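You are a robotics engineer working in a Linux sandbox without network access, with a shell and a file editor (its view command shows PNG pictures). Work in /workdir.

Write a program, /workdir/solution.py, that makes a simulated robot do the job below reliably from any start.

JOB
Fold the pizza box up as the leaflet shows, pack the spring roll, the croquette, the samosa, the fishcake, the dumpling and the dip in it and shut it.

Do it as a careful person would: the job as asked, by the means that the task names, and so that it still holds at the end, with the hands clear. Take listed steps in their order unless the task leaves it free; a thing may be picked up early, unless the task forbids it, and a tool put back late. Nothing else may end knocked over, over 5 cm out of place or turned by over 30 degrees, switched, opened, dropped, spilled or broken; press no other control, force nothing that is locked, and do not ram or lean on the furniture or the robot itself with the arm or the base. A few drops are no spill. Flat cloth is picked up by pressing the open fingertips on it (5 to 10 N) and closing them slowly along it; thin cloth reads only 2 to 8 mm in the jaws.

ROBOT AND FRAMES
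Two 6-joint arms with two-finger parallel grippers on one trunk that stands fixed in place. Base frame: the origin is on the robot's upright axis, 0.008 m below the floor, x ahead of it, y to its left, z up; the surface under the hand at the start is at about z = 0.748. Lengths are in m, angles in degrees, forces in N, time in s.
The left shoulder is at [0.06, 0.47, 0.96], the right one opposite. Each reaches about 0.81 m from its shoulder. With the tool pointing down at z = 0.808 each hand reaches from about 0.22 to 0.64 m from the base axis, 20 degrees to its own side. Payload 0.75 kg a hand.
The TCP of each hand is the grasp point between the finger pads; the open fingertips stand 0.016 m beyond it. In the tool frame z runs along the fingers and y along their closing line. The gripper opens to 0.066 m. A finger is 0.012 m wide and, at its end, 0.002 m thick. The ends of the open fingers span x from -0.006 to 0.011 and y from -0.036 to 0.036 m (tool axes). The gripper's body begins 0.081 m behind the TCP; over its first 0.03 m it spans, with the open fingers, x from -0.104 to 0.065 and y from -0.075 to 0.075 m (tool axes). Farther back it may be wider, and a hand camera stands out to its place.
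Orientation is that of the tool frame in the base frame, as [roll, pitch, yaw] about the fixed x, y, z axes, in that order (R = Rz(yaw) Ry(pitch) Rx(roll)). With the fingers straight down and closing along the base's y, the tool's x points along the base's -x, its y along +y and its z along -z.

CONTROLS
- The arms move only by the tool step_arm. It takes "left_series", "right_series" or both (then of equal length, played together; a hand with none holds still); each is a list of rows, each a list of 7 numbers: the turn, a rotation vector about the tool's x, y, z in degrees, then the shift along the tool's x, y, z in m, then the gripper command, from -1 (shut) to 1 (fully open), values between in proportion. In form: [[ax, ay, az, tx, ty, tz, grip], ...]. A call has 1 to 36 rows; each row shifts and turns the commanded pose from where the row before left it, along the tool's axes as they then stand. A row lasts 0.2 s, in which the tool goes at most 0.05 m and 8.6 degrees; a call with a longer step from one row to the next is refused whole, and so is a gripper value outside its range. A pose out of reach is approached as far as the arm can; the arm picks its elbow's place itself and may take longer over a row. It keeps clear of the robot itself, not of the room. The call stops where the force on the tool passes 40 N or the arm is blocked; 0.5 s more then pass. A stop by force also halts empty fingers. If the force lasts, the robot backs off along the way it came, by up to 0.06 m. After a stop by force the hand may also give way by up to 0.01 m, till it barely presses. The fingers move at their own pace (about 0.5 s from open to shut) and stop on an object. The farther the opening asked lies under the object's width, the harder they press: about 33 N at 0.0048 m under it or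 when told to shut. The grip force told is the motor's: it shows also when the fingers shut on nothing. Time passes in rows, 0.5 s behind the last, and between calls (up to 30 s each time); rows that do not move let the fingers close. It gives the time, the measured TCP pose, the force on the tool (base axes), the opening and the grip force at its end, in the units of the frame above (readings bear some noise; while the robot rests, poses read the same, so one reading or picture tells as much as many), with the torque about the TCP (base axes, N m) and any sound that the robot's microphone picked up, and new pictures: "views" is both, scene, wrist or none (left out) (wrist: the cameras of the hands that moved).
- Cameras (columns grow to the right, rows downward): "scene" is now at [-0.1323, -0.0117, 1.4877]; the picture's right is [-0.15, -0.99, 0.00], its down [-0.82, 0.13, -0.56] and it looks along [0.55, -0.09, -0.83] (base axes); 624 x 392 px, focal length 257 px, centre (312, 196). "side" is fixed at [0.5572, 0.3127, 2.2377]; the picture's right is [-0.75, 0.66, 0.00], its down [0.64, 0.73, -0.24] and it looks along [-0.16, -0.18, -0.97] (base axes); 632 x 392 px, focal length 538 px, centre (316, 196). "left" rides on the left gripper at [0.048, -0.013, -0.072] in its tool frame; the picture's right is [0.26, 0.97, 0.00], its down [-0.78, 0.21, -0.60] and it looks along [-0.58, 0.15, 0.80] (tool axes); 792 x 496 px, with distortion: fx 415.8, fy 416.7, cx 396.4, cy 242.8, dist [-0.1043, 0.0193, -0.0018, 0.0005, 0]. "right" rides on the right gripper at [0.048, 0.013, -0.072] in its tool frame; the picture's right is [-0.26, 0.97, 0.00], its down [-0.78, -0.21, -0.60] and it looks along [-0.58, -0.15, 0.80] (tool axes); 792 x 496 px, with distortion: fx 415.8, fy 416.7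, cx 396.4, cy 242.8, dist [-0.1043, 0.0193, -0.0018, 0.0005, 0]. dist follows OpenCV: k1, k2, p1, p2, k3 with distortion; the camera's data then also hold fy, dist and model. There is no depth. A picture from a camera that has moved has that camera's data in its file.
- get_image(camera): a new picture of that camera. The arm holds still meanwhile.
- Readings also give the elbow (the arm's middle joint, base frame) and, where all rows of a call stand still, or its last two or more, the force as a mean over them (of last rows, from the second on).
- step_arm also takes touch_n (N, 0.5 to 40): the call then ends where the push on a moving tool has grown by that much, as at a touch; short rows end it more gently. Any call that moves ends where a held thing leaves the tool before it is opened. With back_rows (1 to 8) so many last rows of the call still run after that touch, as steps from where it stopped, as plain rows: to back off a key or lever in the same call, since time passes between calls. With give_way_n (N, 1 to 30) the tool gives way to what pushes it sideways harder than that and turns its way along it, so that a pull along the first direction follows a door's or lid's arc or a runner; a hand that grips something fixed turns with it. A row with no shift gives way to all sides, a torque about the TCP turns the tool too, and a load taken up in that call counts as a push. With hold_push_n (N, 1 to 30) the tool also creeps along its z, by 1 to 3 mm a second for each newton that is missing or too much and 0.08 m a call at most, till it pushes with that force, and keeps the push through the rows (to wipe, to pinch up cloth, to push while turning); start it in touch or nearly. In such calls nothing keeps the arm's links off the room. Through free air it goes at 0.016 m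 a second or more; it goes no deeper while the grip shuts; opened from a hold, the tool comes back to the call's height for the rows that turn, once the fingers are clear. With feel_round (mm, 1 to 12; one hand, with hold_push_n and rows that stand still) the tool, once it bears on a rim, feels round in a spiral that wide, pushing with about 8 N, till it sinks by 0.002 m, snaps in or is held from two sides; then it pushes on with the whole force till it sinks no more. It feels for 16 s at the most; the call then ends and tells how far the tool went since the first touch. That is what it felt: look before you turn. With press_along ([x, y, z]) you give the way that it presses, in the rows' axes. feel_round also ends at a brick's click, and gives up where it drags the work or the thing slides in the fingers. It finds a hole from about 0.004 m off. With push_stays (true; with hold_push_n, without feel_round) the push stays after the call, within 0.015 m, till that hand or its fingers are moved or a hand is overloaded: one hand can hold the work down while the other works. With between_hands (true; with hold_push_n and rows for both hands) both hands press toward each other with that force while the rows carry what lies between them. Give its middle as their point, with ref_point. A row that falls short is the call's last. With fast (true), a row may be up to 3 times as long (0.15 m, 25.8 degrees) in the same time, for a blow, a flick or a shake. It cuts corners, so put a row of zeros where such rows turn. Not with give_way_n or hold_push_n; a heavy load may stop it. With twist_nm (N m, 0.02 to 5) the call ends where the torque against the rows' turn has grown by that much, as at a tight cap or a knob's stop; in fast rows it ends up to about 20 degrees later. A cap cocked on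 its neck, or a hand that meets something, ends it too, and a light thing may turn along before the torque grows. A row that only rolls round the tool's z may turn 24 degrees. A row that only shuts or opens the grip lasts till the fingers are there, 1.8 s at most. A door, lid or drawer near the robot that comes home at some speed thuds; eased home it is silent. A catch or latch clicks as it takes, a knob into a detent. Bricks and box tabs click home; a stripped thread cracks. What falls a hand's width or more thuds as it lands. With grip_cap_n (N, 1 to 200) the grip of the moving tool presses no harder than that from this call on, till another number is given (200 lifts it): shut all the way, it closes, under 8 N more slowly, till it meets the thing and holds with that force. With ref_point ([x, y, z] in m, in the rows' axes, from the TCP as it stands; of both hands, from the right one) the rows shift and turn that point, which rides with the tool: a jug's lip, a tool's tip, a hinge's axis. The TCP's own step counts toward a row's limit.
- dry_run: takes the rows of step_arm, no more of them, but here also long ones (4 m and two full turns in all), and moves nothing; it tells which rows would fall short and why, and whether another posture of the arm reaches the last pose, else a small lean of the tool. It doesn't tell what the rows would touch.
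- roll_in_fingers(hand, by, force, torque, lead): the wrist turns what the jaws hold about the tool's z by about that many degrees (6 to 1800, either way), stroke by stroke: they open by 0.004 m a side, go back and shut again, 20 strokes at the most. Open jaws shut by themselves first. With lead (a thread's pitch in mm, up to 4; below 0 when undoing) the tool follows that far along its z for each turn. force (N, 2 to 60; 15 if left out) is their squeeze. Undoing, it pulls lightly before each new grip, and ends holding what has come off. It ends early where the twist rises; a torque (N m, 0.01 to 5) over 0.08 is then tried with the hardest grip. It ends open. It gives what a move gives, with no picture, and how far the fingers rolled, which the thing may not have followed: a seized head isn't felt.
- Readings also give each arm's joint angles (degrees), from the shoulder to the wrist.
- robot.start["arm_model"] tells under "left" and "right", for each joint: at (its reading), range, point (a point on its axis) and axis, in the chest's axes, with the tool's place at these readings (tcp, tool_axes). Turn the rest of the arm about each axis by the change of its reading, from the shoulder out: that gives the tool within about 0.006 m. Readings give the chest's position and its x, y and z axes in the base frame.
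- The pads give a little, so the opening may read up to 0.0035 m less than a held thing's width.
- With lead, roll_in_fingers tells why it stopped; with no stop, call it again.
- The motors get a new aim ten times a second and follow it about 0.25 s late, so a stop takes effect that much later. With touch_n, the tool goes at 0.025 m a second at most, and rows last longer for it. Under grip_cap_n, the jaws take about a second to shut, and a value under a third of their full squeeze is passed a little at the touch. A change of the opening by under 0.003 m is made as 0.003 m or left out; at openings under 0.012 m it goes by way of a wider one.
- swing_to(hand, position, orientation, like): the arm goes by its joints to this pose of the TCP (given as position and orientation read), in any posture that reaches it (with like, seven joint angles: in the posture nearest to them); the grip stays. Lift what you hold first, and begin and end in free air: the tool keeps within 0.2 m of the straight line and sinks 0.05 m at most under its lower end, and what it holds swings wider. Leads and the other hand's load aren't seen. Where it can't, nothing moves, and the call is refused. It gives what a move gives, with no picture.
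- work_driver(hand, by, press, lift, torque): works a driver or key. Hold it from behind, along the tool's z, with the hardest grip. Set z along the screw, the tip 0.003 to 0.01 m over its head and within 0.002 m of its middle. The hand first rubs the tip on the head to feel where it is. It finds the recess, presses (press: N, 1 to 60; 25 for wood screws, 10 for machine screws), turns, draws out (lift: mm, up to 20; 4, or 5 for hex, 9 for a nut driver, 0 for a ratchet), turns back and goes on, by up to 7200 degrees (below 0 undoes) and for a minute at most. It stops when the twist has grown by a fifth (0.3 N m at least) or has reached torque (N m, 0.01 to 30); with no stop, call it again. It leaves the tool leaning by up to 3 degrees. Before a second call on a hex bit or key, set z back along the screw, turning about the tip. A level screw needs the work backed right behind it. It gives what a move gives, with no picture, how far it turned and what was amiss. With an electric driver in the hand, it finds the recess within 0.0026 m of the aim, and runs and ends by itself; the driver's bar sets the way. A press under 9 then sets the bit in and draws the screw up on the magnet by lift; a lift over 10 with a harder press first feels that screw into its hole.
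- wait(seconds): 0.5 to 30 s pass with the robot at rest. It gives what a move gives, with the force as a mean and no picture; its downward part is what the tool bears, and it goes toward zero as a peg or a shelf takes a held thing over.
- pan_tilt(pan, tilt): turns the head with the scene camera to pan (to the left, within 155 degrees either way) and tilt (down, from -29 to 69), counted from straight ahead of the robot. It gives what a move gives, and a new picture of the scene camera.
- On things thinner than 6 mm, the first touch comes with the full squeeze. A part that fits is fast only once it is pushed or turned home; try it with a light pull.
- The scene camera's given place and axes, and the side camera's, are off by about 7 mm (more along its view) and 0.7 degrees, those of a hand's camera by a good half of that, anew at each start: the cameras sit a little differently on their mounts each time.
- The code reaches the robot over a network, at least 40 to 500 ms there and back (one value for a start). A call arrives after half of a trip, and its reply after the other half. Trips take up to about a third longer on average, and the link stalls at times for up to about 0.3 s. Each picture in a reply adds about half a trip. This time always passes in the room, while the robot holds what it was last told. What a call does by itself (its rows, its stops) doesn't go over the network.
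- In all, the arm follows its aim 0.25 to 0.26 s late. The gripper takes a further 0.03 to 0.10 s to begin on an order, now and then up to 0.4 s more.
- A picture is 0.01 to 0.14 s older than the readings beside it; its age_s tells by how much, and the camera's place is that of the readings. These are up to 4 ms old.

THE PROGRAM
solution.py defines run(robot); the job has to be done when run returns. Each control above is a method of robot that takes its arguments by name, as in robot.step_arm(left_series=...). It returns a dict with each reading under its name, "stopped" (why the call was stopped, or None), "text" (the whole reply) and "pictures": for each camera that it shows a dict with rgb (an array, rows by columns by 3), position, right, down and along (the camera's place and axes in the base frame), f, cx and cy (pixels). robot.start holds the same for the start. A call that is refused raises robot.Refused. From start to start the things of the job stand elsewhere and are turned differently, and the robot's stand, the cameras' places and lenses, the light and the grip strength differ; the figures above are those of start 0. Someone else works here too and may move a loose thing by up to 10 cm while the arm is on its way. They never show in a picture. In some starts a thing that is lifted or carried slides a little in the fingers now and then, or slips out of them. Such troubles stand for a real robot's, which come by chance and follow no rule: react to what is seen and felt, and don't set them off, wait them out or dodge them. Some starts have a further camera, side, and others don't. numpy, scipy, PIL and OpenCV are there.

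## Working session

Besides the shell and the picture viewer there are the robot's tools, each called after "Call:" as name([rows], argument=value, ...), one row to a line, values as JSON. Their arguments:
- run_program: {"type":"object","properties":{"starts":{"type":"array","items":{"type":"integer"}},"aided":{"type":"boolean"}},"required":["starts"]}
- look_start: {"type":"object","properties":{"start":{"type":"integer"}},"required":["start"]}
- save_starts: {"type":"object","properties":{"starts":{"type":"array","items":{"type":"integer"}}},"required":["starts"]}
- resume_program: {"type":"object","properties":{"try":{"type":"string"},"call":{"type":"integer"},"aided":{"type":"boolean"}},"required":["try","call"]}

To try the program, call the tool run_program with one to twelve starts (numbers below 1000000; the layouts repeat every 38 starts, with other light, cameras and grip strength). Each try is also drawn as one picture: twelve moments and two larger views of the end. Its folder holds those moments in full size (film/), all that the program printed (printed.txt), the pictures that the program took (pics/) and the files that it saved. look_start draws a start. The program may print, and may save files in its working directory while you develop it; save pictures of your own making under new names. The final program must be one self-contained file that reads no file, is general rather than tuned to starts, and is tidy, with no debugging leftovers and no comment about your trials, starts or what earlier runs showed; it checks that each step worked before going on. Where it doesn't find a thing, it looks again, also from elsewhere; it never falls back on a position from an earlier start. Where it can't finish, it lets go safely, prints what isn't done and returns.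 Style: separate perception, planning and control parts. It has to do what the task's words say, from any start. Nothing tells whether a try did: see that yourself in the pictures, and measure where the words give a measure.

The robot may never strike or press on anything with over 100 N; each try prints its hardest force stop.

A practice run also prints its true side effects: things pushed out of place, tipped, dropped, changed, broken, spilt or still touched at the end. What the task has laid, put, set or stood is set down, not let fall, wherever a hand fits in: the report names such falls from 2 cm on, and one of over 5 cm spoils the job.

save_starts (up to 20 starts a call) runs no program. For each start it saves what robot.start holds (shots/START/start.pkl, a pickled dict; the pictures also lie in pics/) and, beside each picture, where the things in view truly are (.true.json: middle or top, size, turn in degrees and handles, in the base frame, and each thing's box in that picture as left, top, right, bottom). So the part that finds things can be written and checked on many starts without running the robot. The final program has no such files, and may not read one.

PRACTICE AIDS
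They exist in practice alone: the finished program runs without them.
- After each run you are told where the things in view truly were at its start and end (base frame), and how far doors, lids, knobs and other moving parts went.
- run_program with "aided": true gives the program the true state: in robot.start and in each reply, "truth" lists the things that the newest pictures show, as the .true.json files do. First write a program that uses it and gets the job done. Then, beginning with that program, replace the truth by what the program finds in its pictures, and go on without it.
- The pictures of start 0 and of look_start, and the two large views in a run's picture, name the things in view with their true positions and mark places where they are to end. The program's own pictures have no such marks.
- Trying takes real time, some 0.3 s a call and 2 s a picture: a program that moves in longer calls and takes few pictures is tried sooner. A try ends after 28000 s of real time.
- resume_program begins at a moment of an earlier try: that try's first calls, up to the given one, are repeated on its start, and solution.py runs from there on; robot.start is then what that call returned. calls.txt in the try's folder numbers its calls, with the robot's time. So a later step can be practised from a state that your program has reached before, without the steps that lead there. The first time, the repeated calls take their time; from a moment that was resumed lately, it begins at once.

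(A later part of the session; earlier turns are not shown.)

Call:
run_program(starts=[310,311,312,313,314,316,317,318,324,325,329,331])

```text
start 310: the program ran to its end; ended at 1937 s after 906 calls; force stops 0; side effects: none; picture: runs/095_start310/film.png
truly, at the start (base frame, m): pizza box middle [0.44, 0.202, 0.743], turned 12.0 degrees; spring roll middle [0.527, -0.146, 0.764], turned 93.0 degrees; pizza box inside top [0.44, 0.203, 0.745], turned 12.0 degrees; croquette middle [0.46, -0.105, 0.765], turned 84.0 degrees; samosa middle [0.444, -0.191, 0.762], turned 99.0 degrees; fishcake middle [0.38, -0.099, 0.761], turned 89.0 degrees; dumpling middle [0.364, -0.184, 0.765], turned 81.0 degrees; dip middle [0.294, -0.143, 0.767], turned 104.0 degrees; chopping board middle [0.409, -0.144, 0.747], turned 89.0 degrees; pizza box left front ear middle [0.344, 0.045, 0.743], turned to -0.0 degrees (shut 90.0, open 0.0); pizza box left side middle [0.316, 0.175, 0.743], turned to 0.0 degrees (shut 90.0, open 0.0); pizza box front wall middle [0.468, 0.072, 0.743], turned to -0.0 degrees (shut 90.0, open 0.0); pizza box wall top middle [0.474, 0.044, 0.743], turned to -0.0 degrees (shut 90.0, open 0.0); pizza box inner wall middle [0.48, 0.017, 0.743], turned to 0.0 degrees (shut 90.0, open 0.0); pizza box left back ear middle [0.288, 0.304, 0.743], turned to 0.0 degrees (shut 90.0, open 0.0); pizza box right front ear middle [0.592, 0.099, 0.743], turned to -0.0 degrees (shut 90.0, open 0.0)
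truly, at the end (base frame, m): pizza box middle [0.36, 0.126, 0.743], turned 0.0 degrees; spring roll middle [0.306, 0.159, 0.757], turned 90.0 degrees; pizza box inside top [0.36, 0.127, 0.745], turned 0.0 degrees; croquette middle [0.412, 0.147, 0.758], turned 90.0 degrees; samosa middle [0.366, 0.183, 0.755], turned 154.0 degrees; fishcake middle [0.356, 0.126, 0.754], turned 89.0 degrees; dumpling middle [0.399, 0.069, 0.758], turned 80.0 degrees; dip middle [0.322, 0.078, 0.76], turned 104.0 degrees; pizza box left back ear middle [0.287, 0.229, 0.769], turned to 89.5 degrees (shut 90.0, open 0.0); pizza box back wall middle [0.36, 0.233, 0.769], turned to 88.3 degrees (shut 90.0, open 0.0); pizza box right back ear middle [0.433, 0.229, 0.769], turned to 90.1 degrees (shut 90.0, open 0.0); pizza box lid middle [0.36, 0.132, 0.793], turned to 92.4 degrees (shut 90.0, open 0.0); pizza box left lid wing middle [0.264, 0.129, 0.773], turned to 93.4 degrees (shut 90.0, open 0.0); pizza box left side middle [0.259, 0.126, 0.769], turned to 89.6 degrees (shut 90.0, open 0.0); chopping board middle [0.409, -0.144, 0.747], turned 89.0 degrees; pizza box right lid wing middle [0.457, 0.129, 0.773], turned to 92.0 degrees (shut 90.0, open 0.0)
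truly, parts that move: pizza box left front ear turns from 90 (shut) to 0 (open) degrees: -0 at the start, -5.5 to 157.9 on the way, 89.6 at the end; pizza box left side turns from 90 (shut) to 0 (open) degrees: 0 at the start, 0 to 138.2 on the way, 89.6 at the end; pizza box front wall turns from 90 (shut) to 0 (open) degrees: -0 at the start, -0.4 to 91.3 on the way, 89.4 at the end; pizza box wall top turns from 90 (shut) to 0 (open) degrees: -0 at the start, -0.1 to 98.3 on the way, 87.3 at the end; pizza box inner wall turns from 90 (shut) to 0 (open) degrees: 0 at the start, 0 to 109.1 on the way, 91.9 at the end; pizza box left back ear turns from 90 (shut) to 0 (open) degrees: 0 at the start, -5.9 to 157.5 on the way, 89.5 at the end; pizza box right front ear turns from 90 (shut) to 0 (open) degrees: -0 at the start, -9.8 to 157.5 on the way, 89.6 at the end; pizza box back wall turns from 90 (shut) to 0 (open) degrees: -0 at the start, -3.5 to 90.6 on the way, 88.3 at the end

start 311: the program ran to its end; ended at 2377 s after 1119 calls; force stops 1, the hardest at 40 N; side effects: none; picture: runs/095_start311/film.png
truly, at the start (base frame, m): pizza box middle [0.337, 0.248, 0.736], turned -3.0 degrees; spring roll middle [0.348, -0.28, 0.757], turned -5.0 degrees; pizza box inside top [0.337, 0.249, 0.738], turned -3.0 degrees; croquette middle [0.398, -0.219, 0.758], turned -14.0 degrees; samosa middle [0.315, -0.192, 0.755], turned 1.0 degrees; fishcake middle [0.415, -0.141, 0.754], turned -9.0 degrees; dumpling middle [0.333, -0.113, 0.758], turned -17.0 degrees; dip middle [0.383, -0.05, 0.76], turned 6.0 degrees; chopping board middle [0.366, -0.164, 0.74], turned -9.0 degrees; pizza box wall top middle [0.329, 0.087, 0.736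], turned to -0.0 degrees (shut 90.0, open 0.0); pizza box inner wall middle [0.327, 0.058, 0.736], turned to 0.0 degrees (shut 90.0, open 0.0); pizza box front wall middle [0.33, 0.116, 0.736], turned to -0.0 degrees (shut 90.0, open 0.0); pizza box right front ear middle [0.457, 0.109, 0.736], turned to -0.0 degrees (shut 90.0, open 0.0); pizza box left front ear middle [0.203, 0.122, 0.736], turned to -0.0 degrees (shut 90.0, open 0.0); pizza box right side middle [0.464, 0.241, 0.736], turned to 0.0 degrees (shut 90.0, open 0.0); pizza box left side middle [0.21, 0.254, 0.736], turned to 0.0 degrees (shut 90.0, open 0.0)
truly, at the end (base frame, m): pizza box middle [0.316, 0.176, 0.736], turned -8.0 degrees; spring roll middle [0.269, 0.214, 0.75], turned -98.0 degrees; croquette middle [0.373, 0.192, 0.751], turned 82.0 degrees; samosa middle [0.328, 0.228, 0.748], turned -9.0 degrees; fishcake middle [0.316, 0.172, 0.747], turned -17.0 degrees; dumpling middle [0.35, 0.121, 0.751], turned -24.0 degrees; dip middle [0.273, 0.137, 0.753], turned 0.0 degrees; pizza box left back ear middle [0.258, 0.289, 0.762], turned to 89.6 degrees (shut 90.0, open 0.0); pizza box back wall middle [0.331, 0.283, 0.762], turned to 87.7 degrees (shut 90.0, open 0.0); pizza box right back ear middle [0.403, 0.268, 0.762], turned to 90.6 degrees (shut 90.0, open 0.0); pizza box lid middle [0.317, 0.183, 0.786], turned to 93.1 degrees (shut 90.0, open 0.0); pizza box left lid wing middle [0.222, 0.193, 0.766], turned to 93.8 degrees (shut 90.0, open 0.0); pizza box left side middle [0.215, 0.19, 0.762], turned to 90.3 degrees (shut 90.0, open 0.0); pizza box right lid wing middle [0.412, 0.166, 0.766], turned to 91.6 degrees (shut 90.0, open 0.0); pizza box right side middle [0.416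, 0.162, 0.762], turned to 89.5 degrees (shut 90.0, open 0.0); chopping board middle [0.366, -0.164, 0.74], turned -9.0 degrees
truly, parts that move: pizza box wall top turns from 90 (shut) to 0 (open) degrees: -0 at the start, -0 to 98.6 on the way, 87.4 at the end; pizza box inner wall turns from 90 (shut) to 0 (open) degrees: 0 at the start, 0 to 108.5 on the way, 91.7 at the end; pizza box front wall turns from 90 (shut) to 0 (open) degrees: -0 at the start, -1.1 to 91.3 on the way, 89.4 at the end; pizza box right front ear turns from 90 (shut) to 0 (open) degrees: -0 at the start, -12 to 156.6 on the way, 89.6 at the end; pizza box left front ear turns from 90 (shut) to 0 (open) degrees: -0 at the start, -6.9 to 158.5 on the way, 89.6 at the end; pizza box right side turns from 90 (shut) to 0 (open) degrees: 0 at the start, 0 to 140.6 on the way, 89.5 at the end; pizza box left side turns from 90 (shut) to 0 (open) degrees: 0 at the start, -0.1 to 138.9 on the way, 90.3 at the end; pizza box back wall turns from 90 (shut) to 0 (open) degrees: -0 at the start, -1.5 to 90.6 on the way, 87.7 at the end
Trying to fold the sides up: the left arm was stopped in row 3 (left hand): the force on the tool passed its limit at 40 N (the readings are from after the stop); the commanded pose is now the measured one

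start 312: the program ran to its end; ended at 1968 s after 933 calls; force stops 0; side effects: none; picture: runs/095_start312/film.png
truly, at the start (base frame, m): pizza box middle [0.416, 0.12, 0.749], turned -4.0 degrees; spring roll middle [0.392, -0.221, 0.769], turned -85.0 degrees; pizza box inside top [0.416, 0.122, 0.751], turned -4.0 degrees; croquette middle [0.461, -0.26, 0.77], turned -94.0 degrees; samosa middle [0.474, -0.174, 0.768], turned -79.0 degrees; fishcake middle [0.541, -0.264, 0.767], turned -89.0 degrees; dumpling middle [0.554, -0.179, 0.771], turned -97.0 degrees; dip middle [0.625, -0.218, 0.773], turned -74.0 degrees; pizza box front wall middle [0.406, -0.012, 0.749], turned to -0.0 degrees (shut 90.0, open 0.0); pizza box left front ear middle [0.28, -0.002, 0.749], turned to -0.0 degrees (shut 90.0, open 0.0); pizza box wall top middle [0.404, -0.04, 0.749], turned to -0.0 degrees (shut 90.0, open 0.0); pizza box left side middle [0.289, 0.13, 0.749], turned to 0.0 degrees (shut 90.0, open 0.0); pizza box inner wall middle [0.402, -0.069, 0.749], turned to 0.0 degrees (shut 90.0, open 0.0); chopping board middle [0.51, -0.219, 0.753], turned -89.0 degrees; pizza box right front ear middle [0.533, -0.022, 0.749], turned to -0.0 degrees (shut 90.0, open 0.0); pizza box right side middle [0.543, 0.111, 0.749], turned to 0.0 degrees (shut 90.0, open 0.0)
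truly, at the end (base frame, m): pizza box middle [0.392, 0.048, 0.749], turned -14.0 degrees; spring roll middle [0.351, 0.095, 0.762], turned 83.0 degrees; pizza box inside top [0.392, 0.05, 0.751], turned -14.0 degrees; croquette middle [0.452, 0.056, 0.763], turned -106.0 degrees; samosa middle [0.415, 0.113, 0.761], turned -42.0 degrees; fishcake middle [0.391, 0.047, 0.76], turned -73.0 degrees; dumpling middle [0.421, -0.001, 0.764], turned -84.0 degrees; dip middle [0.346, 0.017, 0.766], turned -61.0 degrees; pizza box left back ear middle [0.347, 0.166, 0.775], turned to 89.5 degrees (shut 90.0, open 0.0); pizza box back wall middle [0.418, 0.152, 0.775], turned to 88.0 degrees (shut 90.0, open 0.0); chopping board middle [0.51, -0.22, 0.753], turned -89.0 degrees
truly, parts that move: pizza box front wall turns from 90 (shut) to 0 (open) degrees: -0 at the start, -0.1 to 91.2 on the way, 89.4 at the end; pizza box left front ear turns from 90 (shut) to 0 (open) degrees: -0 at the start, -4.4 to 158.9 on the way, 89.6 at the end; pizza box wall top turns from 90 (shut) to 0 (open) degrees: -0 at the start, -0.1 to 98.4 on the way, 89.7 at the end; pizza box left side turns from 90 (shut) to 0 (open) degrees: 0 at the start, 0 to 137.5 on the way, 90.1 at the end; pizza box inner wall turns from 90 (shut) to 0 (open) degrees: 0 at the start, 0 to 108.5 on the way, 89.5 at the end; pizza box right front ear turns from 90 (shut) to 0 (open) degrees: -0 at the start, -12.1 to 157.2 on the way, 89.6 at the end; pizza box right side turns from 90 (shut) to 0 (open) degrees: 0 at the start, -0.1 to 141.7 on the way, 89.3 at the end; pizza box back wall turns from 90 (shut) to 0 (open) degrees: -0 at the start, -1.3 to 90.6 on the way, 88 at the end
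Trying to find the things: the leaflet was not found

start 313: the program ran to its end; ended at 1932 s after 936 calls; force stops 0; side effects: none; picture: runs/095_start313/film.png
truly, at the start (base frame, m): pizza box middle [0.309, 0.082, 0.735], turned 22.0 degrees; spring roll middle [0.504, -0.419, 0.756], turned 37.0 degrees; pizza box inside top [0.308, 0.083, 0.737], turned 22.0 degrees; croquette middle [0.501, -0.34, 0.757], turned 28.0 degrees; samosa middle [0.421, -0.374, 0.754], turned 43.0 degrees; fishcake middle [0.462, -0.27, 0.753], turned 33.0 degrees; dumpling middle [0.382, -0.304, 0.757], turned 25.0 degrees; dip middle [0.378, -0.223, 0.759], turned 48.0 degrees; pizza box front wall middle [0.357, -0.041, 0.735], turned to -0.0 degrees (shut 90.0, open 0.0); pizza box wall top middle [0.368, -0.068, 0.735], turned to -0.0 degrees (shut 90.0, open 0.0); pizza box inner wall middle [0.378, -0.094, 0.735], turned to 0.0 degrees (shut 90.0, open 0.0); pizza box right front ear middle [0.476, 0.005, 0.735], turned to -0.0 degrees (shut 90.0, open 0.0); pizza box right side middle [0.427, 0.128, 0.735], turned to 0.0 degrees (shut 90.0, open 0.0); pizza box left front ear middle [0.239, -0.088, 0.735], turned to -0.0 degrees (shut 90.0, open 0.0); chopping board middle [0.44, -0.32, 0.739], turned 33.0 degrees; pizza box left side middle [0.19, 0.035, 0.735], turned to 0.0 degrees (shut 90.0, open 0.0)
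truly, at the end (base frame, m): pizza box middle [0.354, 0.063, 0.735], turned -9.0 degrees; spring roll middle [0.308, 0.109, 0.749], turned 86.0 degrees; pizza box inside top [0.354, 0.065, 0.737], turned -9.0 degrees; croquette middle [0.406, 0.071, 0.75], turned 77.0 degrees; samosa middle [0.372, 0.127, 0.747], turned -39.0 degrees; fishcake middle [0.354, 0.059, 0.746], turned 22.0 degrees; dumpling middle [0.383, 0.003, 0.75], turned 15.0 degrees; dip middle [0.311, 0.025, 0.752], turned 38.0 degrees; chopping board middle [0.44, -0.319, 0.739], turned 33.0 degrees; pizza box back wall middle [0.371, 0.169, 0.761], turned to 89.4 degrees (shut 90.0, open 0.0); pizza box right back ear middle [0.443, 0.153, 0.761], turned to 89.8 degrees (shut 90.0, open 0.0)
truly, parts that move: pizza box front wall turns from 90 (shut) to 0 (open) degrees: -0 at the start, -1.2 to 91.3 on the way, 89.4 at the end; pizza box wall top turns from 90 (shut) to 0 (open) degrees: -0 at the start, -0 to 97.1 on the way, 89.8 at the end; pizza box inner wall turns from 90 (shut) to 0 (open) degrees: 0 at the start, 0 to 109.1 on the way, 89.4 at the end; pizza box right front ear turns from 90 (shut) to 0 (open) degrees: -0 at the start, -9.1 to 157.9 on the way, 89.6 at the end; pizza box right side turns from 90 (shut) to 0 (open) degrees: 0 at the start, -0.1 to 140.3 on the way, 89.3 at the end; pizza box left front ear turns from 90 (shut) to 0 (open) degrees: -0 at the start, -5.4 to 158.1 on the way, 89.6 at the end; pizza box left side turns from 90 (shut) to 0 (open) degrees: 0 at the start, 0 to 138.1 on the way, 89.3 at the end; pizza box back wall turns from 90 (shut) to 0 (open) degrees: -0 at the start, -2.3 to 90.6 on the way, 89.4 at the end
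Trying to shut the box: the left arm has no free route

start 314: the program ran to its end; ended at 1896 s after 1066 calls; force stops 2, the hardest at 40 N; side effects: none; picture: runs/095_start314/film.png
truly, at the start (base frame, m): pizza box middle [0.253, 0.247, 0.739], turned 2.0 degrees; spring roll middle [0.339, -0.047, 0.76], turned -157.0 degrees; pizza box inside top [0.253, 0.248, 0.741], turned 2.0 degrees; croquette middle [0.324, -0.124, 0.761], turned -166.0 degrees; samosa middle [0.41, -0.11, 0.758], turned -151.0 degrees; fishcake middle [0.345, -0.202, 0.757], turned -161.0 degrees; dumpling middle [0.43, -0.188, 0.761], turned -169.0 degrees; dip middle [0.415, -0.267, 0.763], turned -146.0 degrees; chopping board middle [0.378, -0.158, 0.743], turned -161.0 degrees; pizza box right front ear middle [0.384, 0.118, 0.739], turned to -0.0 degrees (shut 90.0, open 0.0); pizza box inner wall middle [0.259, 0.057, 0.739], turned to 0.0 degrees (shut 90.0, open 0.0); pizza box wall top middle [0.258, 0.086, 0.739], turned to -0.0 degrees (shut 90.0, open 0.0); pizza box front wall middle [0.257, 0.114, 0.739], turned to -0.0 degrees (shut 90.0, open 0.0); pizza box right side middle [0.38, 0.251, 0.739], turned to 0.0 degrees (shut 90.0, open 0.0); pizza box left front ear middle [0.13, 0.11, 0.739], turned to -0.0 degrees (shut 90.0, open 0.0); pizza box leaflet middle [0.626, 0.233, 0.871], turned -91.0 degrees
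truly, at the end (base frame, m): pizza box middle [0.359, 0.138, 0.739], turned 7.0 degrees; spring roll middle [0.302, 0.168, 0.753], turned 98.0 degrees; pizza box inside top [0.359, 0.139, 0.741], turned 7.0 degrees; croquette middle [0.406, 0.165, 0.754], turned -85.0 degrees; samosa middle [0.365, 0.19, 0.751], turned -89.0 degrees; fishcake middle [0.362, 0.133, 0.75], turned -91.0 degrees; dumpling middle [0.405, 0.101, 0.754], turned -158.0 degrees; dip middle [0.327, 0.082, 0.756], turned -140.0 degrees; pizza box back wall middle [0.345, 0.244, 0.765], turned to 89.0 degrees (shut 90.0, open 0.0); pizza box right back ear middle [0.418, 0.249, 0.765], turned to 91.6 degrees (shut 90.0, open 0.0); pizza box lid middle [0.358, 0.144, 0.787], turned to 92.9 degrees (shut 90.0, open 0.0); pizza box left lid wing middle [0.263, 0.129, 0.767], turned to 93.5 degrees (shut 90.0, open 0.0); chopping board middle [0.378, -0.159, 0.743], turned -161.0 degrees; pizza box left side middle [0.258, 0.125, 0.765], turned to 89.6 degrees (shut 90.0, open 0.0); pizza box right lid wing middle [0.454, 0.153, 0.767], turned to 91.7 degrees (shut 90.0, open 0.0); pizza box right side middle [0.46, 0.151, 0.765], turned to 89.5 degrees (shut 90.0, open 0.0)
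truly, parts that move: pizza box right front ear turns from 90 (shut) to 0 (open) degrees: -0 at the start, -10.6 to 157.4 on the way, 89.6 at the end; pizza box inner wall turns from 90 (shut) to 0 (open) degrees: 0 at the start, 0 to 109.9 on the way, 89.8 at the end; pizza box wall top turns from 90 (shut) to 0 (open) degrees: -0 at the start, -0.1 to 98.4 on the way, 89.4 at the end; pizza box front wall turns from 90 (shut) to 0 (open) degrees: -0 at the start, -1.4 to 91.3 on the way, 89.4 at the end; pizza box right side turns from 90 (shut) to 0 (open) degrees: 0 at the start, 0 to 140.2 on the way, 89.5 at the end; pizza box left front ear turns from 90 (shut) to 0 (open) degrees: -0 at the start, -5 to 158.7 on the way, 89.6 at the end; pizza box right back ear turns from 90 (shut) to 0 (open) degrees: 0 at the start, -9.2 to 157.4 on the way, 91.6 at the end; pizza box left side turns from 90 (shut) to 0 (open) degrees: -0 at the start, -0.1 to 137.9 on the way, 89.6 at the end
Trying to fold the sides up: the left arm was stopped in row 3 (left hand): the force on the tool passed its limit at 40 N (the readings are from after the stop); the commanded pose is now the measured one
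Trying to fold the sides up: the left arm was stopped in row 2 (left hand): the force on the tool passed its limit at 40 N (the readings are from after the stop); the commanded pose is now the measured one

start 316: the program ran to its end; ended at 1997 s after 1025 calls; force stops 0; side effects: none; picture: runs/095_start316/film.png
truly, at the start (base frame, m): pizza box middle [0.414, 0.244, 0.737], turned 1.0 degrees; spring roll middle [0.326, -0.13, 0.757], turned -81.0 degrees; pizza box inside top [0.414, 0.245, 0.738], turned 1.0 degrees; croquette middle [0.397, -0.164, 0.758], turned -90.0 degrees; samosa middle [0.404, -0.077, 0.756], turned -75.0 degrees; fishcake middle [0.477, -0.162, 0.754], turned -85.0 degrees; dumpling middle [0.485, -0.076, 0.758], turned -93.0 degrees; dip middle [0.558, -0.11, 0.761], turned -70.0 degrees; chopping board middle [0.443, -0.119, 0.74], turned -85.0 degrees; pizza box left front ear middle [0.291, 0.108, 0.737], turned to -0.0 degrees (shut 90.0, open 0.0); pizza box front wall middle [0.417, 0.112, 0.737], turned to -0.0 degrees (shut 90.0, open 0.0); pizza box wall top middle [0.418, 0.083, 0.737], turned to -0.0 degrees (shut 90.0, open 0.0); pizza box inner wall middle [0.419, 0.054, 0.737], turned to 0.0 degrees (shut 90.0, open 0.0); pizza box left side middle [0.287, 0.241, 0.737], turned to 0.0 degrees (shut 90.0, open 0.0); pizza box right front ear middle [0.544, 0.114, 0.737], turned to -0.0 degrees (shut 90.0, open 0.0); pizza box right side middle [0.541, 0.247, 0.737], turned to 0.0 degrees (shut 90.0, open 0.0)
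truly, at the end (base frame, m): pizza box middle [0.385, 0.153, 0.737], turned 0.0 degrees; spring roll middle [0.331, 0.193, 0.75], turned 92.0 degrees; croquette middle [0.439, 0.173, 0.751], turned -90.0 degrees; samosa middle [0.387, 0.208, 0.749], turned -6.0 degrees; fishcake middle [0.384, 0.151, 0.747], turned -175.0 degrees; dumpling middle [0.424, 0.116, 0.751], turned -124.0 degrees; dip middle [0.346, 0.106, 0.754], turned -73.0 degrees; pizza box left back ear middle [0.312, 0.257, 0.762], turned to 89.7 degrees (shut 90.0, open 0.0); pizza box back wall middle [0.385, 0.26, 0.762], turned to 89.1 degrees (shut 90.0, open 0.0); pizza box right back ear middle [0.458, 0.255, 0.763], turned to 90.7 degrees (shut 90.0, open 0.0); pizza box lid middle [0.385, 0.159, 0.784], turned to 92.7 degrees (shut 90.0, open 0.0); pizza box left lid wing middle [0.289, 0.156, 0.764], turned to 93.3 degrees (shut 90.0, open 0.0); pizza box left side middle [0.283, 0.153, 0.762], turned to 89.9 degrees (shut 90.0, open 0.0); pizza box right lid wing middle [0.481, 0.155, 0.764], turned to 92.9 degrees (shut 90.0, open 0.0); pizza box right side middle [0.487, 0.153, 0.762], turned to 89.5 degrees (shut 90.0, open 0.0)
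truly, parts that move: pizza box left front ear turns from 90 (shut) to 0 (open) degrees: -0 at the start, -5.2 to 158.5 on the way, 89.6 at the end; pizza box front wall turns from 90 (shut) to 0 (open) degrees: -0 at the start, -4.6 to 91.3 on the way, 89.4 at the end; pizza box wall top turns from 90 (shut) to 0 (open) degrees: -0 at the start, -0.1 to 98.6 on the way, 89.8 at the end; pizza box inner wall turns from 90 (shut) to 0 (open) degrees: 0 at the start, 0 to 106.9 on the way, 89.4 at the end; pizza box left side turns from 90 (shut) to 0 (open) degrees: 0 at the start, -0.1 to 137.9 on the way, 89.9 at the end; pizza box right front ear turns from 90 (shut) to 0 (open) degrees: -0 at the start, -12.4 to 159.8 on the way, 89.6 at the end; pizza box right side turns from 90 (shut) to 0 (open) degrees: 0 at the start, 0 to 140.9 on the way, 89.5 at the end; pizza box back wall turns from 90 (shut) to 0 (open) degrees: -0 at the start, -0.7 to 90.6 on the way, 89.1 at the end

start 317: the program ran to its end; ended at 1982 s after 1087 calls; force stops 0; side effects: none; picture: runs/095_start317/film.png
truly, at the start (base frame, m): pizza box middle [0.451, 0.31, 0.75], turned 5.0 degrees; spring roll middle [0.571, -0.121, 0.77], turned 77.0 degrees; pizza box inside top [0.451, 0.311, 0.751], turned 5.0 degrees; croquette middle [0.517, -0.063, 0.771], turned 68.0 degrees; samosa middle [0.478, -0.141, 0.769], turned 83.0 degrees; fishcake middle [0.442, -0.036, 0.767], turned 73.0 degrees; dumpling middle [0.403, -0.113, 0.771], turned 65.0 degrees; dip middle [0.347, -0.055, 0.774], turned 88.0 degrees; pizza box left front ear middle [0.336, 0.167, 0.75], turned to -0.0 degrees (shut 90.0, open 0.0); pizza box left side middle [0.324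, 0.299, 0.75], turned to 0.0 degrees (shut 90.0, open 0.0); pizza box front wall middle [0.462, 0.178, 0.75], turned to -0.0 degrees (shut 90.0, open 0.0); pizza box wall top middle [0.465, 0.149, 0.75], turned to -0.0 degrees (shut 90.0, open 0.0); pizza box inner wall middle [0.467, 0.121, 0.75], turned to 0.0 degrees (shut 90.0, open 0.0); chopping board middle [0.457, -0.087, 0.753], turned 73.0 degrees; pizza box right front ear middle [0.589, 0.188, 0.75], turned to -0.0 degrees (shut 90.0, open 0.0); pizza box left back ear middle [0.313, 0.43, 0.75], turned to 0.0 degrees (shut 90.0, open 0.0)
truly, at the end (base frame, m): pizza box middle [0.393, 0.159, 0.75], turned -13.0 degrees; spring roll middle [0.349, 0.206, 0.763], turned -102.0 degrees; pizza box inside top [0.393, 0.16, 0.751], turned -13.0 degrees; croquette middle [0.448, 0.167, 0.764], turned 78.0 degrees; samosa middle [0.408, 0.21, 0.762], turned -14.0 degrees; fishcake middle [0.388, 0.152, 0.76], turned 121.0 degrees; dumpling middle [0.42, 0.107, 0.764], turned 23.0 degrees; dip middle [0.349, 0.122, 0.767], turned 76.0 degrees; pizza box left back ear middle [0.344, 0.276, 0.775], turned to 89.7 degrees (shut 90.0, open 0.0); pizza box back wall middle [0.416, 0.264, 0.775], turned to 87.6 degrees (shut 90.0, open 0.0); pizza box left lid wing middle [0.299, 0.184, 0.78], turned to 89.4 degrees (shut 90.0, open 0.0); pizza box left side middle [0.293, 0.181, 0.775], turned to 89.8 degrees (shut 90.0, open 0.0); pizza box lid middle [0.394, 0.166, 0.8], turned to 92.9 degrees (shut 90.0, open 0.0); pizza box right back ear middle [0.486, 0.244, 0.775], turned to 89.6 degrees (shut 90.0, open 0.0); pizza box right lid wing middle [0.488, 0.141, 0.78], turned to 90.1 degrees (shut 90.0, open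 0.0)
truly, parts that move: pizza box left front ear turns from 90 (shut) to 0 (open) degrees: -0 at the start, -4.7 to 158.6 on the way, 89.6 at the end; pizza box left side turns from 90 (shut) to 0 (open) degrees: 0 at the start, 0 to 137.7 on the way, 89.8 at the end; pizza box front wall turns from 90 (shut) to 0 (open) degrees: -0 at the start, -10.3 to 91.3 on the way, 89.5 at the end; pizza box wall top turns from 90 (shut) to 0 (open) degrees: -0 at the start, -0.1 to 95.1 on the way, 93.8 at the end; pizza box inner wall turns from 90 (shut) to 0 (open) degrees: 0 at the start, 0 to 109.1 on the way, 85.4 at the end; pizza box right front ear turns from 90 (shut) to 0 (open) degrees: -0 at the start, -7.4 to 157.6 on the way, 89.6 at the end; pizza box left back ear turns from 90 (shut) to 0 (open) degrees: 0 at the start, -4.9 to 157.3 on the way, 89.7 at the end; pizza box right side turns from 90 (shut) to 0 (open) degrees: 0 at the start, -0.1 to 138.9 on the way, 89.8 at the end

start 318: the program ran to its end; ended at 1834 s after 1003 calls; force stops 1, the hardest at 40 N; side effects: none; picture: runs/095_start318/film.png
truly, at the start (base frame, m): pizza box middle [0.406, 0.276, 0.744], turned 7.0 degrees; spring roll middle [0.315, -0.06, 0.764], turned -90.0 degrees; pizza box inside top [0.406, 0.278, 0.745], turned 7.0 degrees; croquette middle [0.38, -0.105, 0.765], turned -99.0 degrees; samosa middle [0.4, -0.021, 0.763], turned -84.0 degrees; fishcake middle [0.459, -0.116, 0.761], turned -94.0 degrees; dumpling middle [0.48, -0.032, 0.765], turned -102.0 degrees; dip middle [0.547, -0.077, 0.768], turned -79.0 degrees; pizza box front wall middle [0.421, 0.145, 0.744], turned to -0.0 degrees (shut 90.0, open 0.0); pizza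 box right side middle [0.532, 0.291, 0.744], turned to 0.0 degrees (shut 90.0, open 0.0); pizza box left side middle [0.28, 0.262, 0.744], turned to 0.0 degrees (shut 90.0, open 0.0); pizza box wall top middle [0.425, 0.116, 0.744], turned to -0.0 degrees (shut 90.0, open 0.0); pizza box back wall middle [0.391, 0.408, 0.744], turned to -0.0 degrees (shut 90.0, open 0.0); pizza box right front ear middle [0.547, 0.159, 0.744], turned to -0.0 degrees (shut 90.0, open 0.0); pizza box inner wall middle [0.428, 0.088, 0.744], turned to 0.0 degrees (shut 90.0, open 0.0); pizza box left front ear middle [0.295, 0.13, 0.744], turned to -0.0 degrees (shut 90.0, open 0.0)
truly, at the end (base frame, m): pizza box middle [0.356, 0.171, 0.744], turned -9.0 degrees; spring roll middle [0.311, 0.217, 0.757], turned -99.0 degrees; pizza box inside top [0.356, 0.172, 0.745], turned -9.0 degrees; croquette middle [0.416, 0.184, 0.758], turned -95.0 degrees; samosa middle [0.372, 0.233, 0.756], turned -72.0 degrees; fishcake middle [0.355, 0.168, 0.754], turned -103.0 degrees; dumpling middle [0.388, 0.119, 0.758], turned -141.0 degrees; dip middle [0.312, 0.135, 0.761], turned -86.0 degrees; pizza box left back ear middle [0.299, 0.284, 0.769], turned to 89.6 degrees (shut 90.0, open 0.0); pizza box back wall middle [0.372, 0.277, 0.77], turned to 87.5 degrees (shut 90.0, open 0.0); pizza box right back ear middle [0.444, 0.262, 0.77], turned to 89.6 degrees (shut 90.0, open 0.0); pizza box lid middle [0.357, 0.178, 0.795], turned to 92.1 degrees (shut 90.0, open 0.0); pizza box left lid wing middle [0.261, 0.189, 0.775], turned to 92.7 degrees (shut 90.0, open 0.0); pizza box left side middle [0.256, 0.186, 0.77], turned to 90.1 degrees (shut 90.0, open 0.0); pizza box right lid wing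 middle [0.452, 0.16, 0.775], turned to 91.4 degrees (shut 90.0, open 0.0); pizza box right side middle [0.456, 0.156, 0.77], turned to 89.5 degrees (shut 90.0, open 0.0)
truly, parts that move: pizza box front wall turns from 90 (shut) to 0 (open) degrees: -0 at the start, -2.4 to 91.1 on the way, 89.4 at the end; pizza box right side turns from 90 (shut) to 0 (open) degrees: 0 at the start, 0 to 142 on the way, 89.5 at the end; pizza box left side turns from 90 (shut) to 0 (open) degrees: 0 at the start, 0 to 138 on the way, 90.1 at the end; pizza box wall top turns from 90 (shut) to 0 (open) degrees: -0 at the start, -0.1 to 98.6 on the way, 88.3 at the end; pizza box back wall turns from 90 (shut) to 0 (open) degrees: -0 at the start, -0.7 to 90.6 on the way, 87.5 at the end; pizza box right front ear turns from 90 (shut) to 0 (open) degrees: -0 at the start, -14.5 to 157.8 on the way, 89.6 at the end; pizza box inner wall turns from 90 (shut) to 0 (open) degrees: 0 at the start, 0 to 109.1 on the way, 90.9 at the end; pizza box left front ear turns from 90 (shut) to 0 (open) degrees: -0 at the start, -5.4 to 157 on the way, 89.6 at the end
Trying to fold the sides up: the left arm was stopped in row 6 (left hand): the force on the tool passed its limit at 40 N (the readings are from after the stop); the commanded pose is now the measured one

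start 324: the program ran to its end; ended at 1868 s after 1062 calls; force stops 1, the hardest at 40 N; side effects: none; picture: runs/095_start324/film.png
truly, at the start (base frame, m): pizza box middle [0.358, 0.299, 0.739], turned -13.0 degrees; spring roll middle [0.331, -0.034, 0.76], turned -137.0 degrees; pizza box inside top [0.358, 0.3, 0.741], turned -13.0 degrees; croquette middle [0.343, -0.112, 0.761], turned -146.0 degrees; samosa middle [0.419, -0.069, 0.758], turned -131.0 degrees; fishcake middle [0.39, -0.177, 0.757], turned -141.0 degrees; dumpling middle [0.465, -0.134, 0.761], turned -149.0 degrees; dip middle [0.479, -0.214, 0.763], turned -126.0 degrees; chopping board middle [0.406, -0.125, 0.743], turned -141.0 degrees; pizza box wall top middle [0.323, 0.141, 0.739], turned to -0.0 degrees (shut 90.0, open 0.0); pizza box inner wall middle [0.317, 0.114, 0.739], turned to 0.0 degrees (shut 90.0, open 0.0); pizza box front wall middle [0.329, 0.17, 0.739], turned to -0.0 degrees (shut 90.0, open 0.0); pizza box right front ear middle [0.453, 0.142, 0.739], turned to -0.0 degrees (shut 90.0, open 0.0); pizza box left front ear middle [0.205, 0.197, 0.739], turned to -0.0 degrees (shut 90.0, open 0.0); pizza box right side middle [0.482, 0.271, 0.739], turned to 0.0 degrees (shut 90.0, open 0.0); pizza box left side middle [0.234, 0.326, 0.739], turned to 0.0 degrees (shut 90.0, open 0.0)
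truly, at the end (base frame, m): pizza box middle [0.333, 0.183, 0.739], turned -9.0 degrees; spring roll middle [0.286, 0.225, 0.753], turned -98.0 degrees; pizza box inside top [0.334, 0.185, 0.741], turned -9.0 degrees; croquette middle [0.391, 0.19, 0.754], turned -98.0 degrees; samosa middle [0.344, 0.232, 0.751], turned 111.0 degrees; fishcake middle [0.337, 0.182, 0.75], turned -119.0 degrees; dumpling middle [0.365, 0.13, 0.754], turned -159.0 degrees; dip middle [0.289, 0.141, 0.756], turned -134.0 degrees; pizza box left back ear middle [0.277, 0.296, 0.765], turned to 89.8 degrees (shut 90.0, open 0.0); pizza box back wall middle [0.349, 0.29, 0.765], turned to 87.5 degrees (shut 90.0, open 0.0); pizza box right back ear middle [0.421, 0.275, 0.765], turned to 89.8 degrees (shut 90.0, open 0.0); pizza box lid middle [0.335, 0.191, 0.792], turned to 91.6 degrees (shut 90.0, open 0.0); pizza box left lid wing middle [0.239, 0.201, 0.772], turned to 92.8 degrees (shut 90.0, open 0.0); pizza box left side middle [0.233, 0.199, 0.765], turned to 90.0 degrees (shut 90.0, open 0.0); pizza box right lid wing middle [0.429, 0.172, 0.772], turned to 91.6 degrees (shut 90.0, open 0.0); pizza box right side middle [0.434, 0.168, 0.765], turned to 89.5 degrees (shut 90.0, open 0.0)
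truly, parts that move: pizza box wall top turns from 90 (shut) to 0 (open) degrees: -0 at the start, -0.1 to 97.6 on the way, 88.4 at the end; pizza box inner wall turns from 90 (shut) to 0 (open) degrees: 0 at the start, 0 to 106.3 on the way, 90.8 at the end; pizza box front wall turns from 90 (shut) to 0 (open) degrees: -0 at the start, -2.1 to 91.3 on the way, 89.4 at the end; pizza box right front ear turns from 90 (shut) to 0 (open) degrees: -0 at the start, -13.2 to 157.1 on the way, 89.6 at the end; pizza box left front ear turns from 90 (shut) to 0 (open) degrees: -0 at the start, -4.8 to 157.9 on the way, 89.6 at the end; pizza box right side turns from 90 (shut) to 0 (open) degrees: 0 at the start, 0 to 141.5 on the way, 89.5 at the end; pizza box left side turns from 90 (shut) to 0 (open) degrees: 0 at the start, -0.1 to 137.7 on the way, 90 at the end; pizza box back wall turns from 90 (shut) to 0 (open) degrees: -0 at the start, -1.1 to 90.6 on the way, 87.5 at the end
Trying to fold the sides up: the left arm was stopped in row 6 (left hand): the force on the tool passed its limit at 40 N (the readings are from after the stop); the commanded pose is now the measured one

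start 325: the program ran to its end; ended at 2316 s after 1054 calls; force stops 0; side effects: none; picture: runs/095_start325/film.png
truly, at the start (base frame, m): pizza box middle [0.372, 0.108, 0.742], turned -10.0 degrees; spring roll middle [0.627, -0.19, 0.762], turned 120.0 degrees; pizza box inside top [0.372, 0.109, 0.743], turned -10.0 degrees; croquette middle [0.548, -0.184, 0.763], turned 111.0 degrees; samosa middle [0.574, -0.267, 0.761], turned 126.0 degrees; fishcake middle [0.475, -0.215, 0.759], turned 116.0 degrees; dumpling middle [0.499, -0.298, 0.763], turned 108.0 degrees; dip middle [0.419, -0.293, 0.766], turned 131.0 degrees; pizza box front wall middle [0.348, -0.022, 0.742], turned to -0.0 degrees (shut 90.0, open 0.0); pizza box wall top middle [0.343, -0.051, 0.742], turned to -0.0 degrees (shut 90.0, open 0.0); pizza box left side middle [0.247, 0.131, 0.742], turned to 0.0 degrees (shut 90.0, open 0.0); pizza box left front ear middle [0.223, 0.0, 0.742], turned to -0.0 degrees (shut 90.0, open 0.0); pizza box inner wall middle [0.338, -0.079, 0.742], turned to 0.0 degrees (shut 90.0, open 0.0); pizza box right side middle [0.497, 0.085, 0.742], turned to 0.0 degrees (shut 90.0, open 0.0); pizza box right front ear middle [0.473, -0.046, 0.742], turned to -0.0 degrees (shut 90.0, open 0.0); pizza box back wall middle [0.396, 0.238, 0.742], turned to -0.0 degrees (shut 90.0, open 0.0)
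truly, at the end (base frame, m): pizza box middle [0.346, 0.079, 0.742], turned -1.0 degrees; spring roll middle [0.294, 0.119, 0.755], turned -87.0 degrees; pizza box inside top [0.346, 0.081, 0.743], turned -1.0 degrees; croquette middle [0.402, 0.098, 0.756], turned 89.0 degrees; samosa middle [0.349, 0.132, 0.754], turned -149.0 degrees; fishcake middle [0.338, 0.072, 0.752], turned 117.0 degrees; dumpling middle [0.383, 0.022, 0.756], turned 108.0 degrees; dip middle [0.309, 0.032, 0.759], turned 132.0 degrees; pizza box left back ear middle [0.274, 0.183, 0.767], turned to 89.5 degrees (shut 90.0, open 0.0); pizza box back wall middle [0.347, 0.186, 0.768], turned to 88.6 degrees (shut 90.0, open 0.0); pizza box right back ear middle [0.42, 0.181, 0.768], turned to 89.8 degrees (shut 90.0, open 0.0); chopping board middle [0.522, -0.242, 0.745], turned 116.0 degrees; pizza box lid middle [0.346, 0.085, 0.792], turned to 92.1 degrees (shut 90.0, open 0.0)
truly, parts that move: pizza box front wall turns from 90 (shut) to 0 (open) degrees: -0 at the start, -4.9 to 91.3 on the way, 89.4 at the end; pizza box wall top turns from 90 (shut) to 0 (open) degrees: -0 at the start, -0.1 to 98.3 on the way, 89.5 at the end; pizza box left side turns from 90 (shut) to 0 (open) degrees: 0 at the start, -0.1 to 137.5 on the way, 90.6 at the end; pizza box left front ear turns from 90 (shut) to 0 (open) degrees: -0 at the start, -4.4 to 158 on the way, 89.6 at the end; pizza box inner wall turns from 90 (shut) to 0 (open) degrees: 0 at the start, 0 to 108.7 on the way, 89.7 at the end; pizza box right side turns from 90 (shut) to 0 (open) degrees: 0 at the start, -0.1 to 140.5 on the way, 89.3 at the end; pizza box right front ear turns from 90 (shut) to 0 (open) degrees: -0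 at the start, -9.5 to 158.9 on the way, 89.6 at the end; pizza box back wall turns from 90 (shut) to 0 (open) degrees: -0 at the start, -0.5 to 90.6 on the way, 88.6 at the end
Trying to fold the sides up: a pose is out of the left arm's reach

start 329: the program ran to its end; ended at 1941 s after 1193 calls; force stops 2, the hardest at 40 N; side effects: none; picture: runs/095_start329/film.png
truly, at the start (base frame, m): pizza box middle [0.348, 0.246, 0.737], turned -7.0 degrees; spring roll middle [0.386, -0.098, 0.757], turned -180.0 degrees; pizza box inside top [0.348, 0.247, 0.738], turned -7.0 degrees; croquette middle [0.342, -0.163, 0.758], turned 171.0 degrees; samosa middle [0.426, -0.183, 0.755], turned -174.0 degrees; fishcake middle [0.331, -0.242, 0.754], turned 176.0 degrees; dumpling middle [0.415, -0.263, 0.758], turned 168.0 degrees; dip middle [0.37, -0.33, 0.761], turned -169.0 degrees; chopping board middle [0.378, -0.215, 0.74], turned 176.0 degrees; pizza box inner wall middle [0.324, 0.058, 0.737], turned to 0.0 degrees (shut 90.0, open 0.0); pizza box wall top middle [0.327, 0.086, 0.737], turned to -0.0 degrees (shut 90.0, open 0.0); pizza box front wall middle [0.331, 0.115, 0.737], turned to -0.0 degrees (shut 90.0, open 0.0); pizza box right front ear middle [0.457, 0.098, 0.737], turned to -0.0 degrees (shut 90.0, open 0.0); pizza box left front ear middle [0.205, 0.13, 0.737], turned to -0.0 degrees (shut 90.0, open 0.0); pizza box right side middle [0.474, 0.23, 0.737], turned to 0.0 degrees (shut 90.0, open 0.0); pizza box leaflet middle [0.634, 0.126, 0.868], turned -90.0 degrees
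truly, at the end (base frame, m): pizza box middle [0.372, 0.279, 0.737], turned 5.0 degrees; spring roll middle [0.386, -0.098, 0.757], turned -180.0 degrees; pizza box inside top [0.372, 0.28, 0.738], turned 5.0 degrees; croquette middle [0.342, -0.163, 0.758], turned 171.0 degrees; samosa middle [0.426, -0.183, 0.755], turned -174.0 degrees; fishcake middle [0.331, -0.242, 0.754], turned 176.0 degrees; dumpling middle [0.415, -0.263, 0.758], turned 168.0 degrees; dip middle [0.37, -0.33, 0.761], turned -169.0 degrees; pizza box left back ear middle [0.287, 0.374, 0.766], turned to 92.1 degrees (shut 90.0, open 0.0); pizza box back wall middle [0.36, 0.41, 0.737], turned to 0.0 degrees (shut 90.0, open 0.0); pizza box right back ear middle [0.441, 0.387, 0.767], turned to 92.4 degrees (shut 90.0, open 0.0); pizza box left side middle [0.268, 0.269, 0.762], turned to 82.3 degrees (shut 90.0, open 0.0); pizza box left lid wing middle [0.232, 0.53, 0.737], turned to 0.2 degrees (shut 90.0, open 0.0); pizza box lid middle [0.349, 0.537, 0.737], turned to -0.0 degrees (shut 90.0, open 0.0); pizza box right side middle [0.478, 0.288, 0.762], turned to 79.3 degrees (shut 90.0, open 0.0); pizza box right lid wing middle [0.465, 0.551, 0.737], turned to 0.2 degrees (shut 90.0, open 0.0)
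truly, parts that move: pizza box inner wall turns from 90 (shut) to 0 (open) degrees: 0 at the start, 0 to 122.1 on the way, 71.6 at the end; pizza box wall top turns from 90 (shut) to 0 (open) degrees: -0 at the start, -0.1 to 60.8 on the way, 33.7 at the end; pizza box front wall turns from 90 (shut) to 0 (open) degrees: -0 at the start, -12.5 to 91.6 on the way, 52.6 at the end; pizza box right front ear turns from 90 (shut) to 0 (open) degrees: -0 at the start, -9.8 to 157 on the way, 87.8 at the end; pizza box left front ear turns from 90 (shut) to 0 (open) degrees: -0 at the start, -4.7 to 157.6 on the way, 88.1 at the end; pizza box right side turns from 90 (shut) to 0 (open) degrees: 0 at the start, 0 to 140.4 on the way, 79.3 at the end; pizza box left side turns from 90 (shut) to 0 (open) degrees: 0 at the start, -0.1 to 137.6 on the way, 82.3 at the end; pizza box back wall turns from 90 (shut) to 0 (open) degrees: -0 at the start, -1.4 to 1.8 on the way, 0 at the end
Trying to fold the sides up: the left arm was stopped in row 2 (left hand): the force on the tool passed its limit at 40 N (the readings are from after the stop); the commanded pose is now the measured one
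Trying to fold the sides up: the left arm was stopped in row 2 (left hand): the force on the tool passed its limit at 40 N (the readings are from after the stop); the commanded pose is now the measured one
Trying to roll the front wall over: the fingers do not get down beside the front wall
Trying to roll the front wall over: the fingers do not get down beside the front wall
Trying to roll the front wall over: the fingers do not get down beside the front wall
Trying to roll the front wall over: the fingers do not get down beside the front wall
Trying to roll the front wall over: the fingers do not get down beside the front wall
Trying to roll the front wall over: the fingers do not get down beside the front wall

start 331: the program ran to its end; ended at 2471 s after 1118 calls; force stops 1, the hardest at 40 N; side effects: none; picture: runs/095_start331/film.png
truly, at the start (base frame, m): pizza box middle [0.288, 0.146, 0.746], turned 20.0 degrees; spring roll middle [0.538, -0.299, 0.767], turned 39.0 degrees; pizza box inside top [0.287, 0.148, 0.748], turned 20.0 degrees; croquette middle [0.532, -0.22, 0.768], turned 30.0 degrees; samosa middle [0.453, -0.257, 0.765], turned 45.0 degrees; fishcake middle [0.49, -0.152, 0.764], turned 35.0 degrees; dumpling middle [0.412, -0.188, 0.768], turned 27.0 degrees; dip middle [0.405, -0.108, 0.77], turned 50.0 degrees; pizza box front wall middle [0.334, 0.023, 0.746], turned to -0.0 degrees (shut 90.0, open 0.0); pizza box wall top middle [0.344, -0.004, 0.746], turned to -0.0 degrees (shut 90.0, open 0.0); pizza box right front ear middle [0.453, 0.067, 0.746], turned to -0.0 degrees (shut 90.0, open 0.0); pizza box inner wall middle [0.354, -0.031, 0.746], turned to 0.0 degrees (shut 90.0, open 0.0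); pizza box right side middle [0.407, 0.191, 0.746], turned to 0.0 degrees (shut 90.0, open 0.0); pizza box left front ear middle [0.215, -0.022, 0.746], turned to 0.0 degrees (shut 90.0, open 0.0); pizza box left side middle [0.169, 0.102, 0.746], turned to 0.0 degrees (shut 90.0, open 0.0); chopping board middle [0.47, -0.202, 0.75], turned 35.0 degrees
truly, at the end (base frame, m): pizza box middle [0.344, 0.139, 0.746], turned -8.0 degrees; spring roll middle [0.299, 0.184, 0.76], turned 82.0 degrees; pizza box inside top [0.344, 0.14, 0.748], turned -8.0 degrees; croquette middle [0.397, 0.154, 0.761], turned 82.0 degrees; samosa middle [0.351, 0.187, 0.758], turned 109.0 degrees; fishcake middle [0.345, 0.128, 0.757], turned 28.0 degrees; dumpling middle [0.375, 0.081, 0.761], turned 19.0 degrees; dip middle [0.303, 0.095, 0.763], turned 43.0 degrees; pizza box left back ear middle [0.286, 0.251, 0.772], turned to 89.7 degrees (shut 90.0, open 0.0); pizza box back wall middle [0.359, 0.245, 0.772], turned to 87.6 degrees (shut 90.0, open 0.0); pizza box lid middle [0.345, 0.146, 0.796], turned to 93.1 degrees (shut 90.0, open 0.0); pizza box left lid wing middle [0.249, 0.156, 0.776], turned to 91.7 degrees (shut 90.0, open 0.0); pizza box left side middle [0.243, 0.153, 0.772], turned to 89.6 degrees (shut 90.0, open 0.0); chopping board middle [0.472, -0.203, 0.75], turned 34.0 degrees; pizza box right lid wing middle [0.439, 0.129, 0.776], turned to 92.5 degrees (shut 90.0, open 0.0); pizza box leaflet middle [0.639, 0.253, 0.877], turned -78.0 degrees
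truly, parts that move: pizza box front wall turns from 90 (shut) to 0 (open) degrees: -0 at the start, -0.2 to 91.4 on the way, 89.5 at the end; pizza box wall top turns from 90 (shut) to 0 (open) degrees: -0 at the start, -0.1 to 98.6 on the way, 92.7 at the end; pizza box right front ear turns from 90 (shut) to 0 (open) degrees: -0 at the start, -9 to 158.5 on the way, 89.6 at the end; pizza box inner wall turns from 90 (shut) to 0 (open) degrees: 0 at the start, -0.1 to 109.5 on the way, 86.5 at the end; pizza box right side turns from 90 (shut) to 0 (open) degrees: 0 at the start, 0 to 140.3 on the way, 89.6 at the end; pizza box left front ear turns from 90 (shut) to 0 (open) degrees: 0 at the start, -5.5 to 158.9 on the way, 89.6 at the end; pizza box left side turns from 90 (shut) to 0 (open) degrees: 0 at the start, -0.1 to 138.1 on the way, 89.6 at the end; pizza box back wall turns from 90 (shut) to 0 (open) degrees: -0 at the start, -1 to 90.6 on the way, 87.6 at the end
Trying to fold the sides up: the left arm was stopped in row 4 (left hand): the force on the tool passed its limit at 40 N (the readings are from after the stop); the commanded pose is now the measured one
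```

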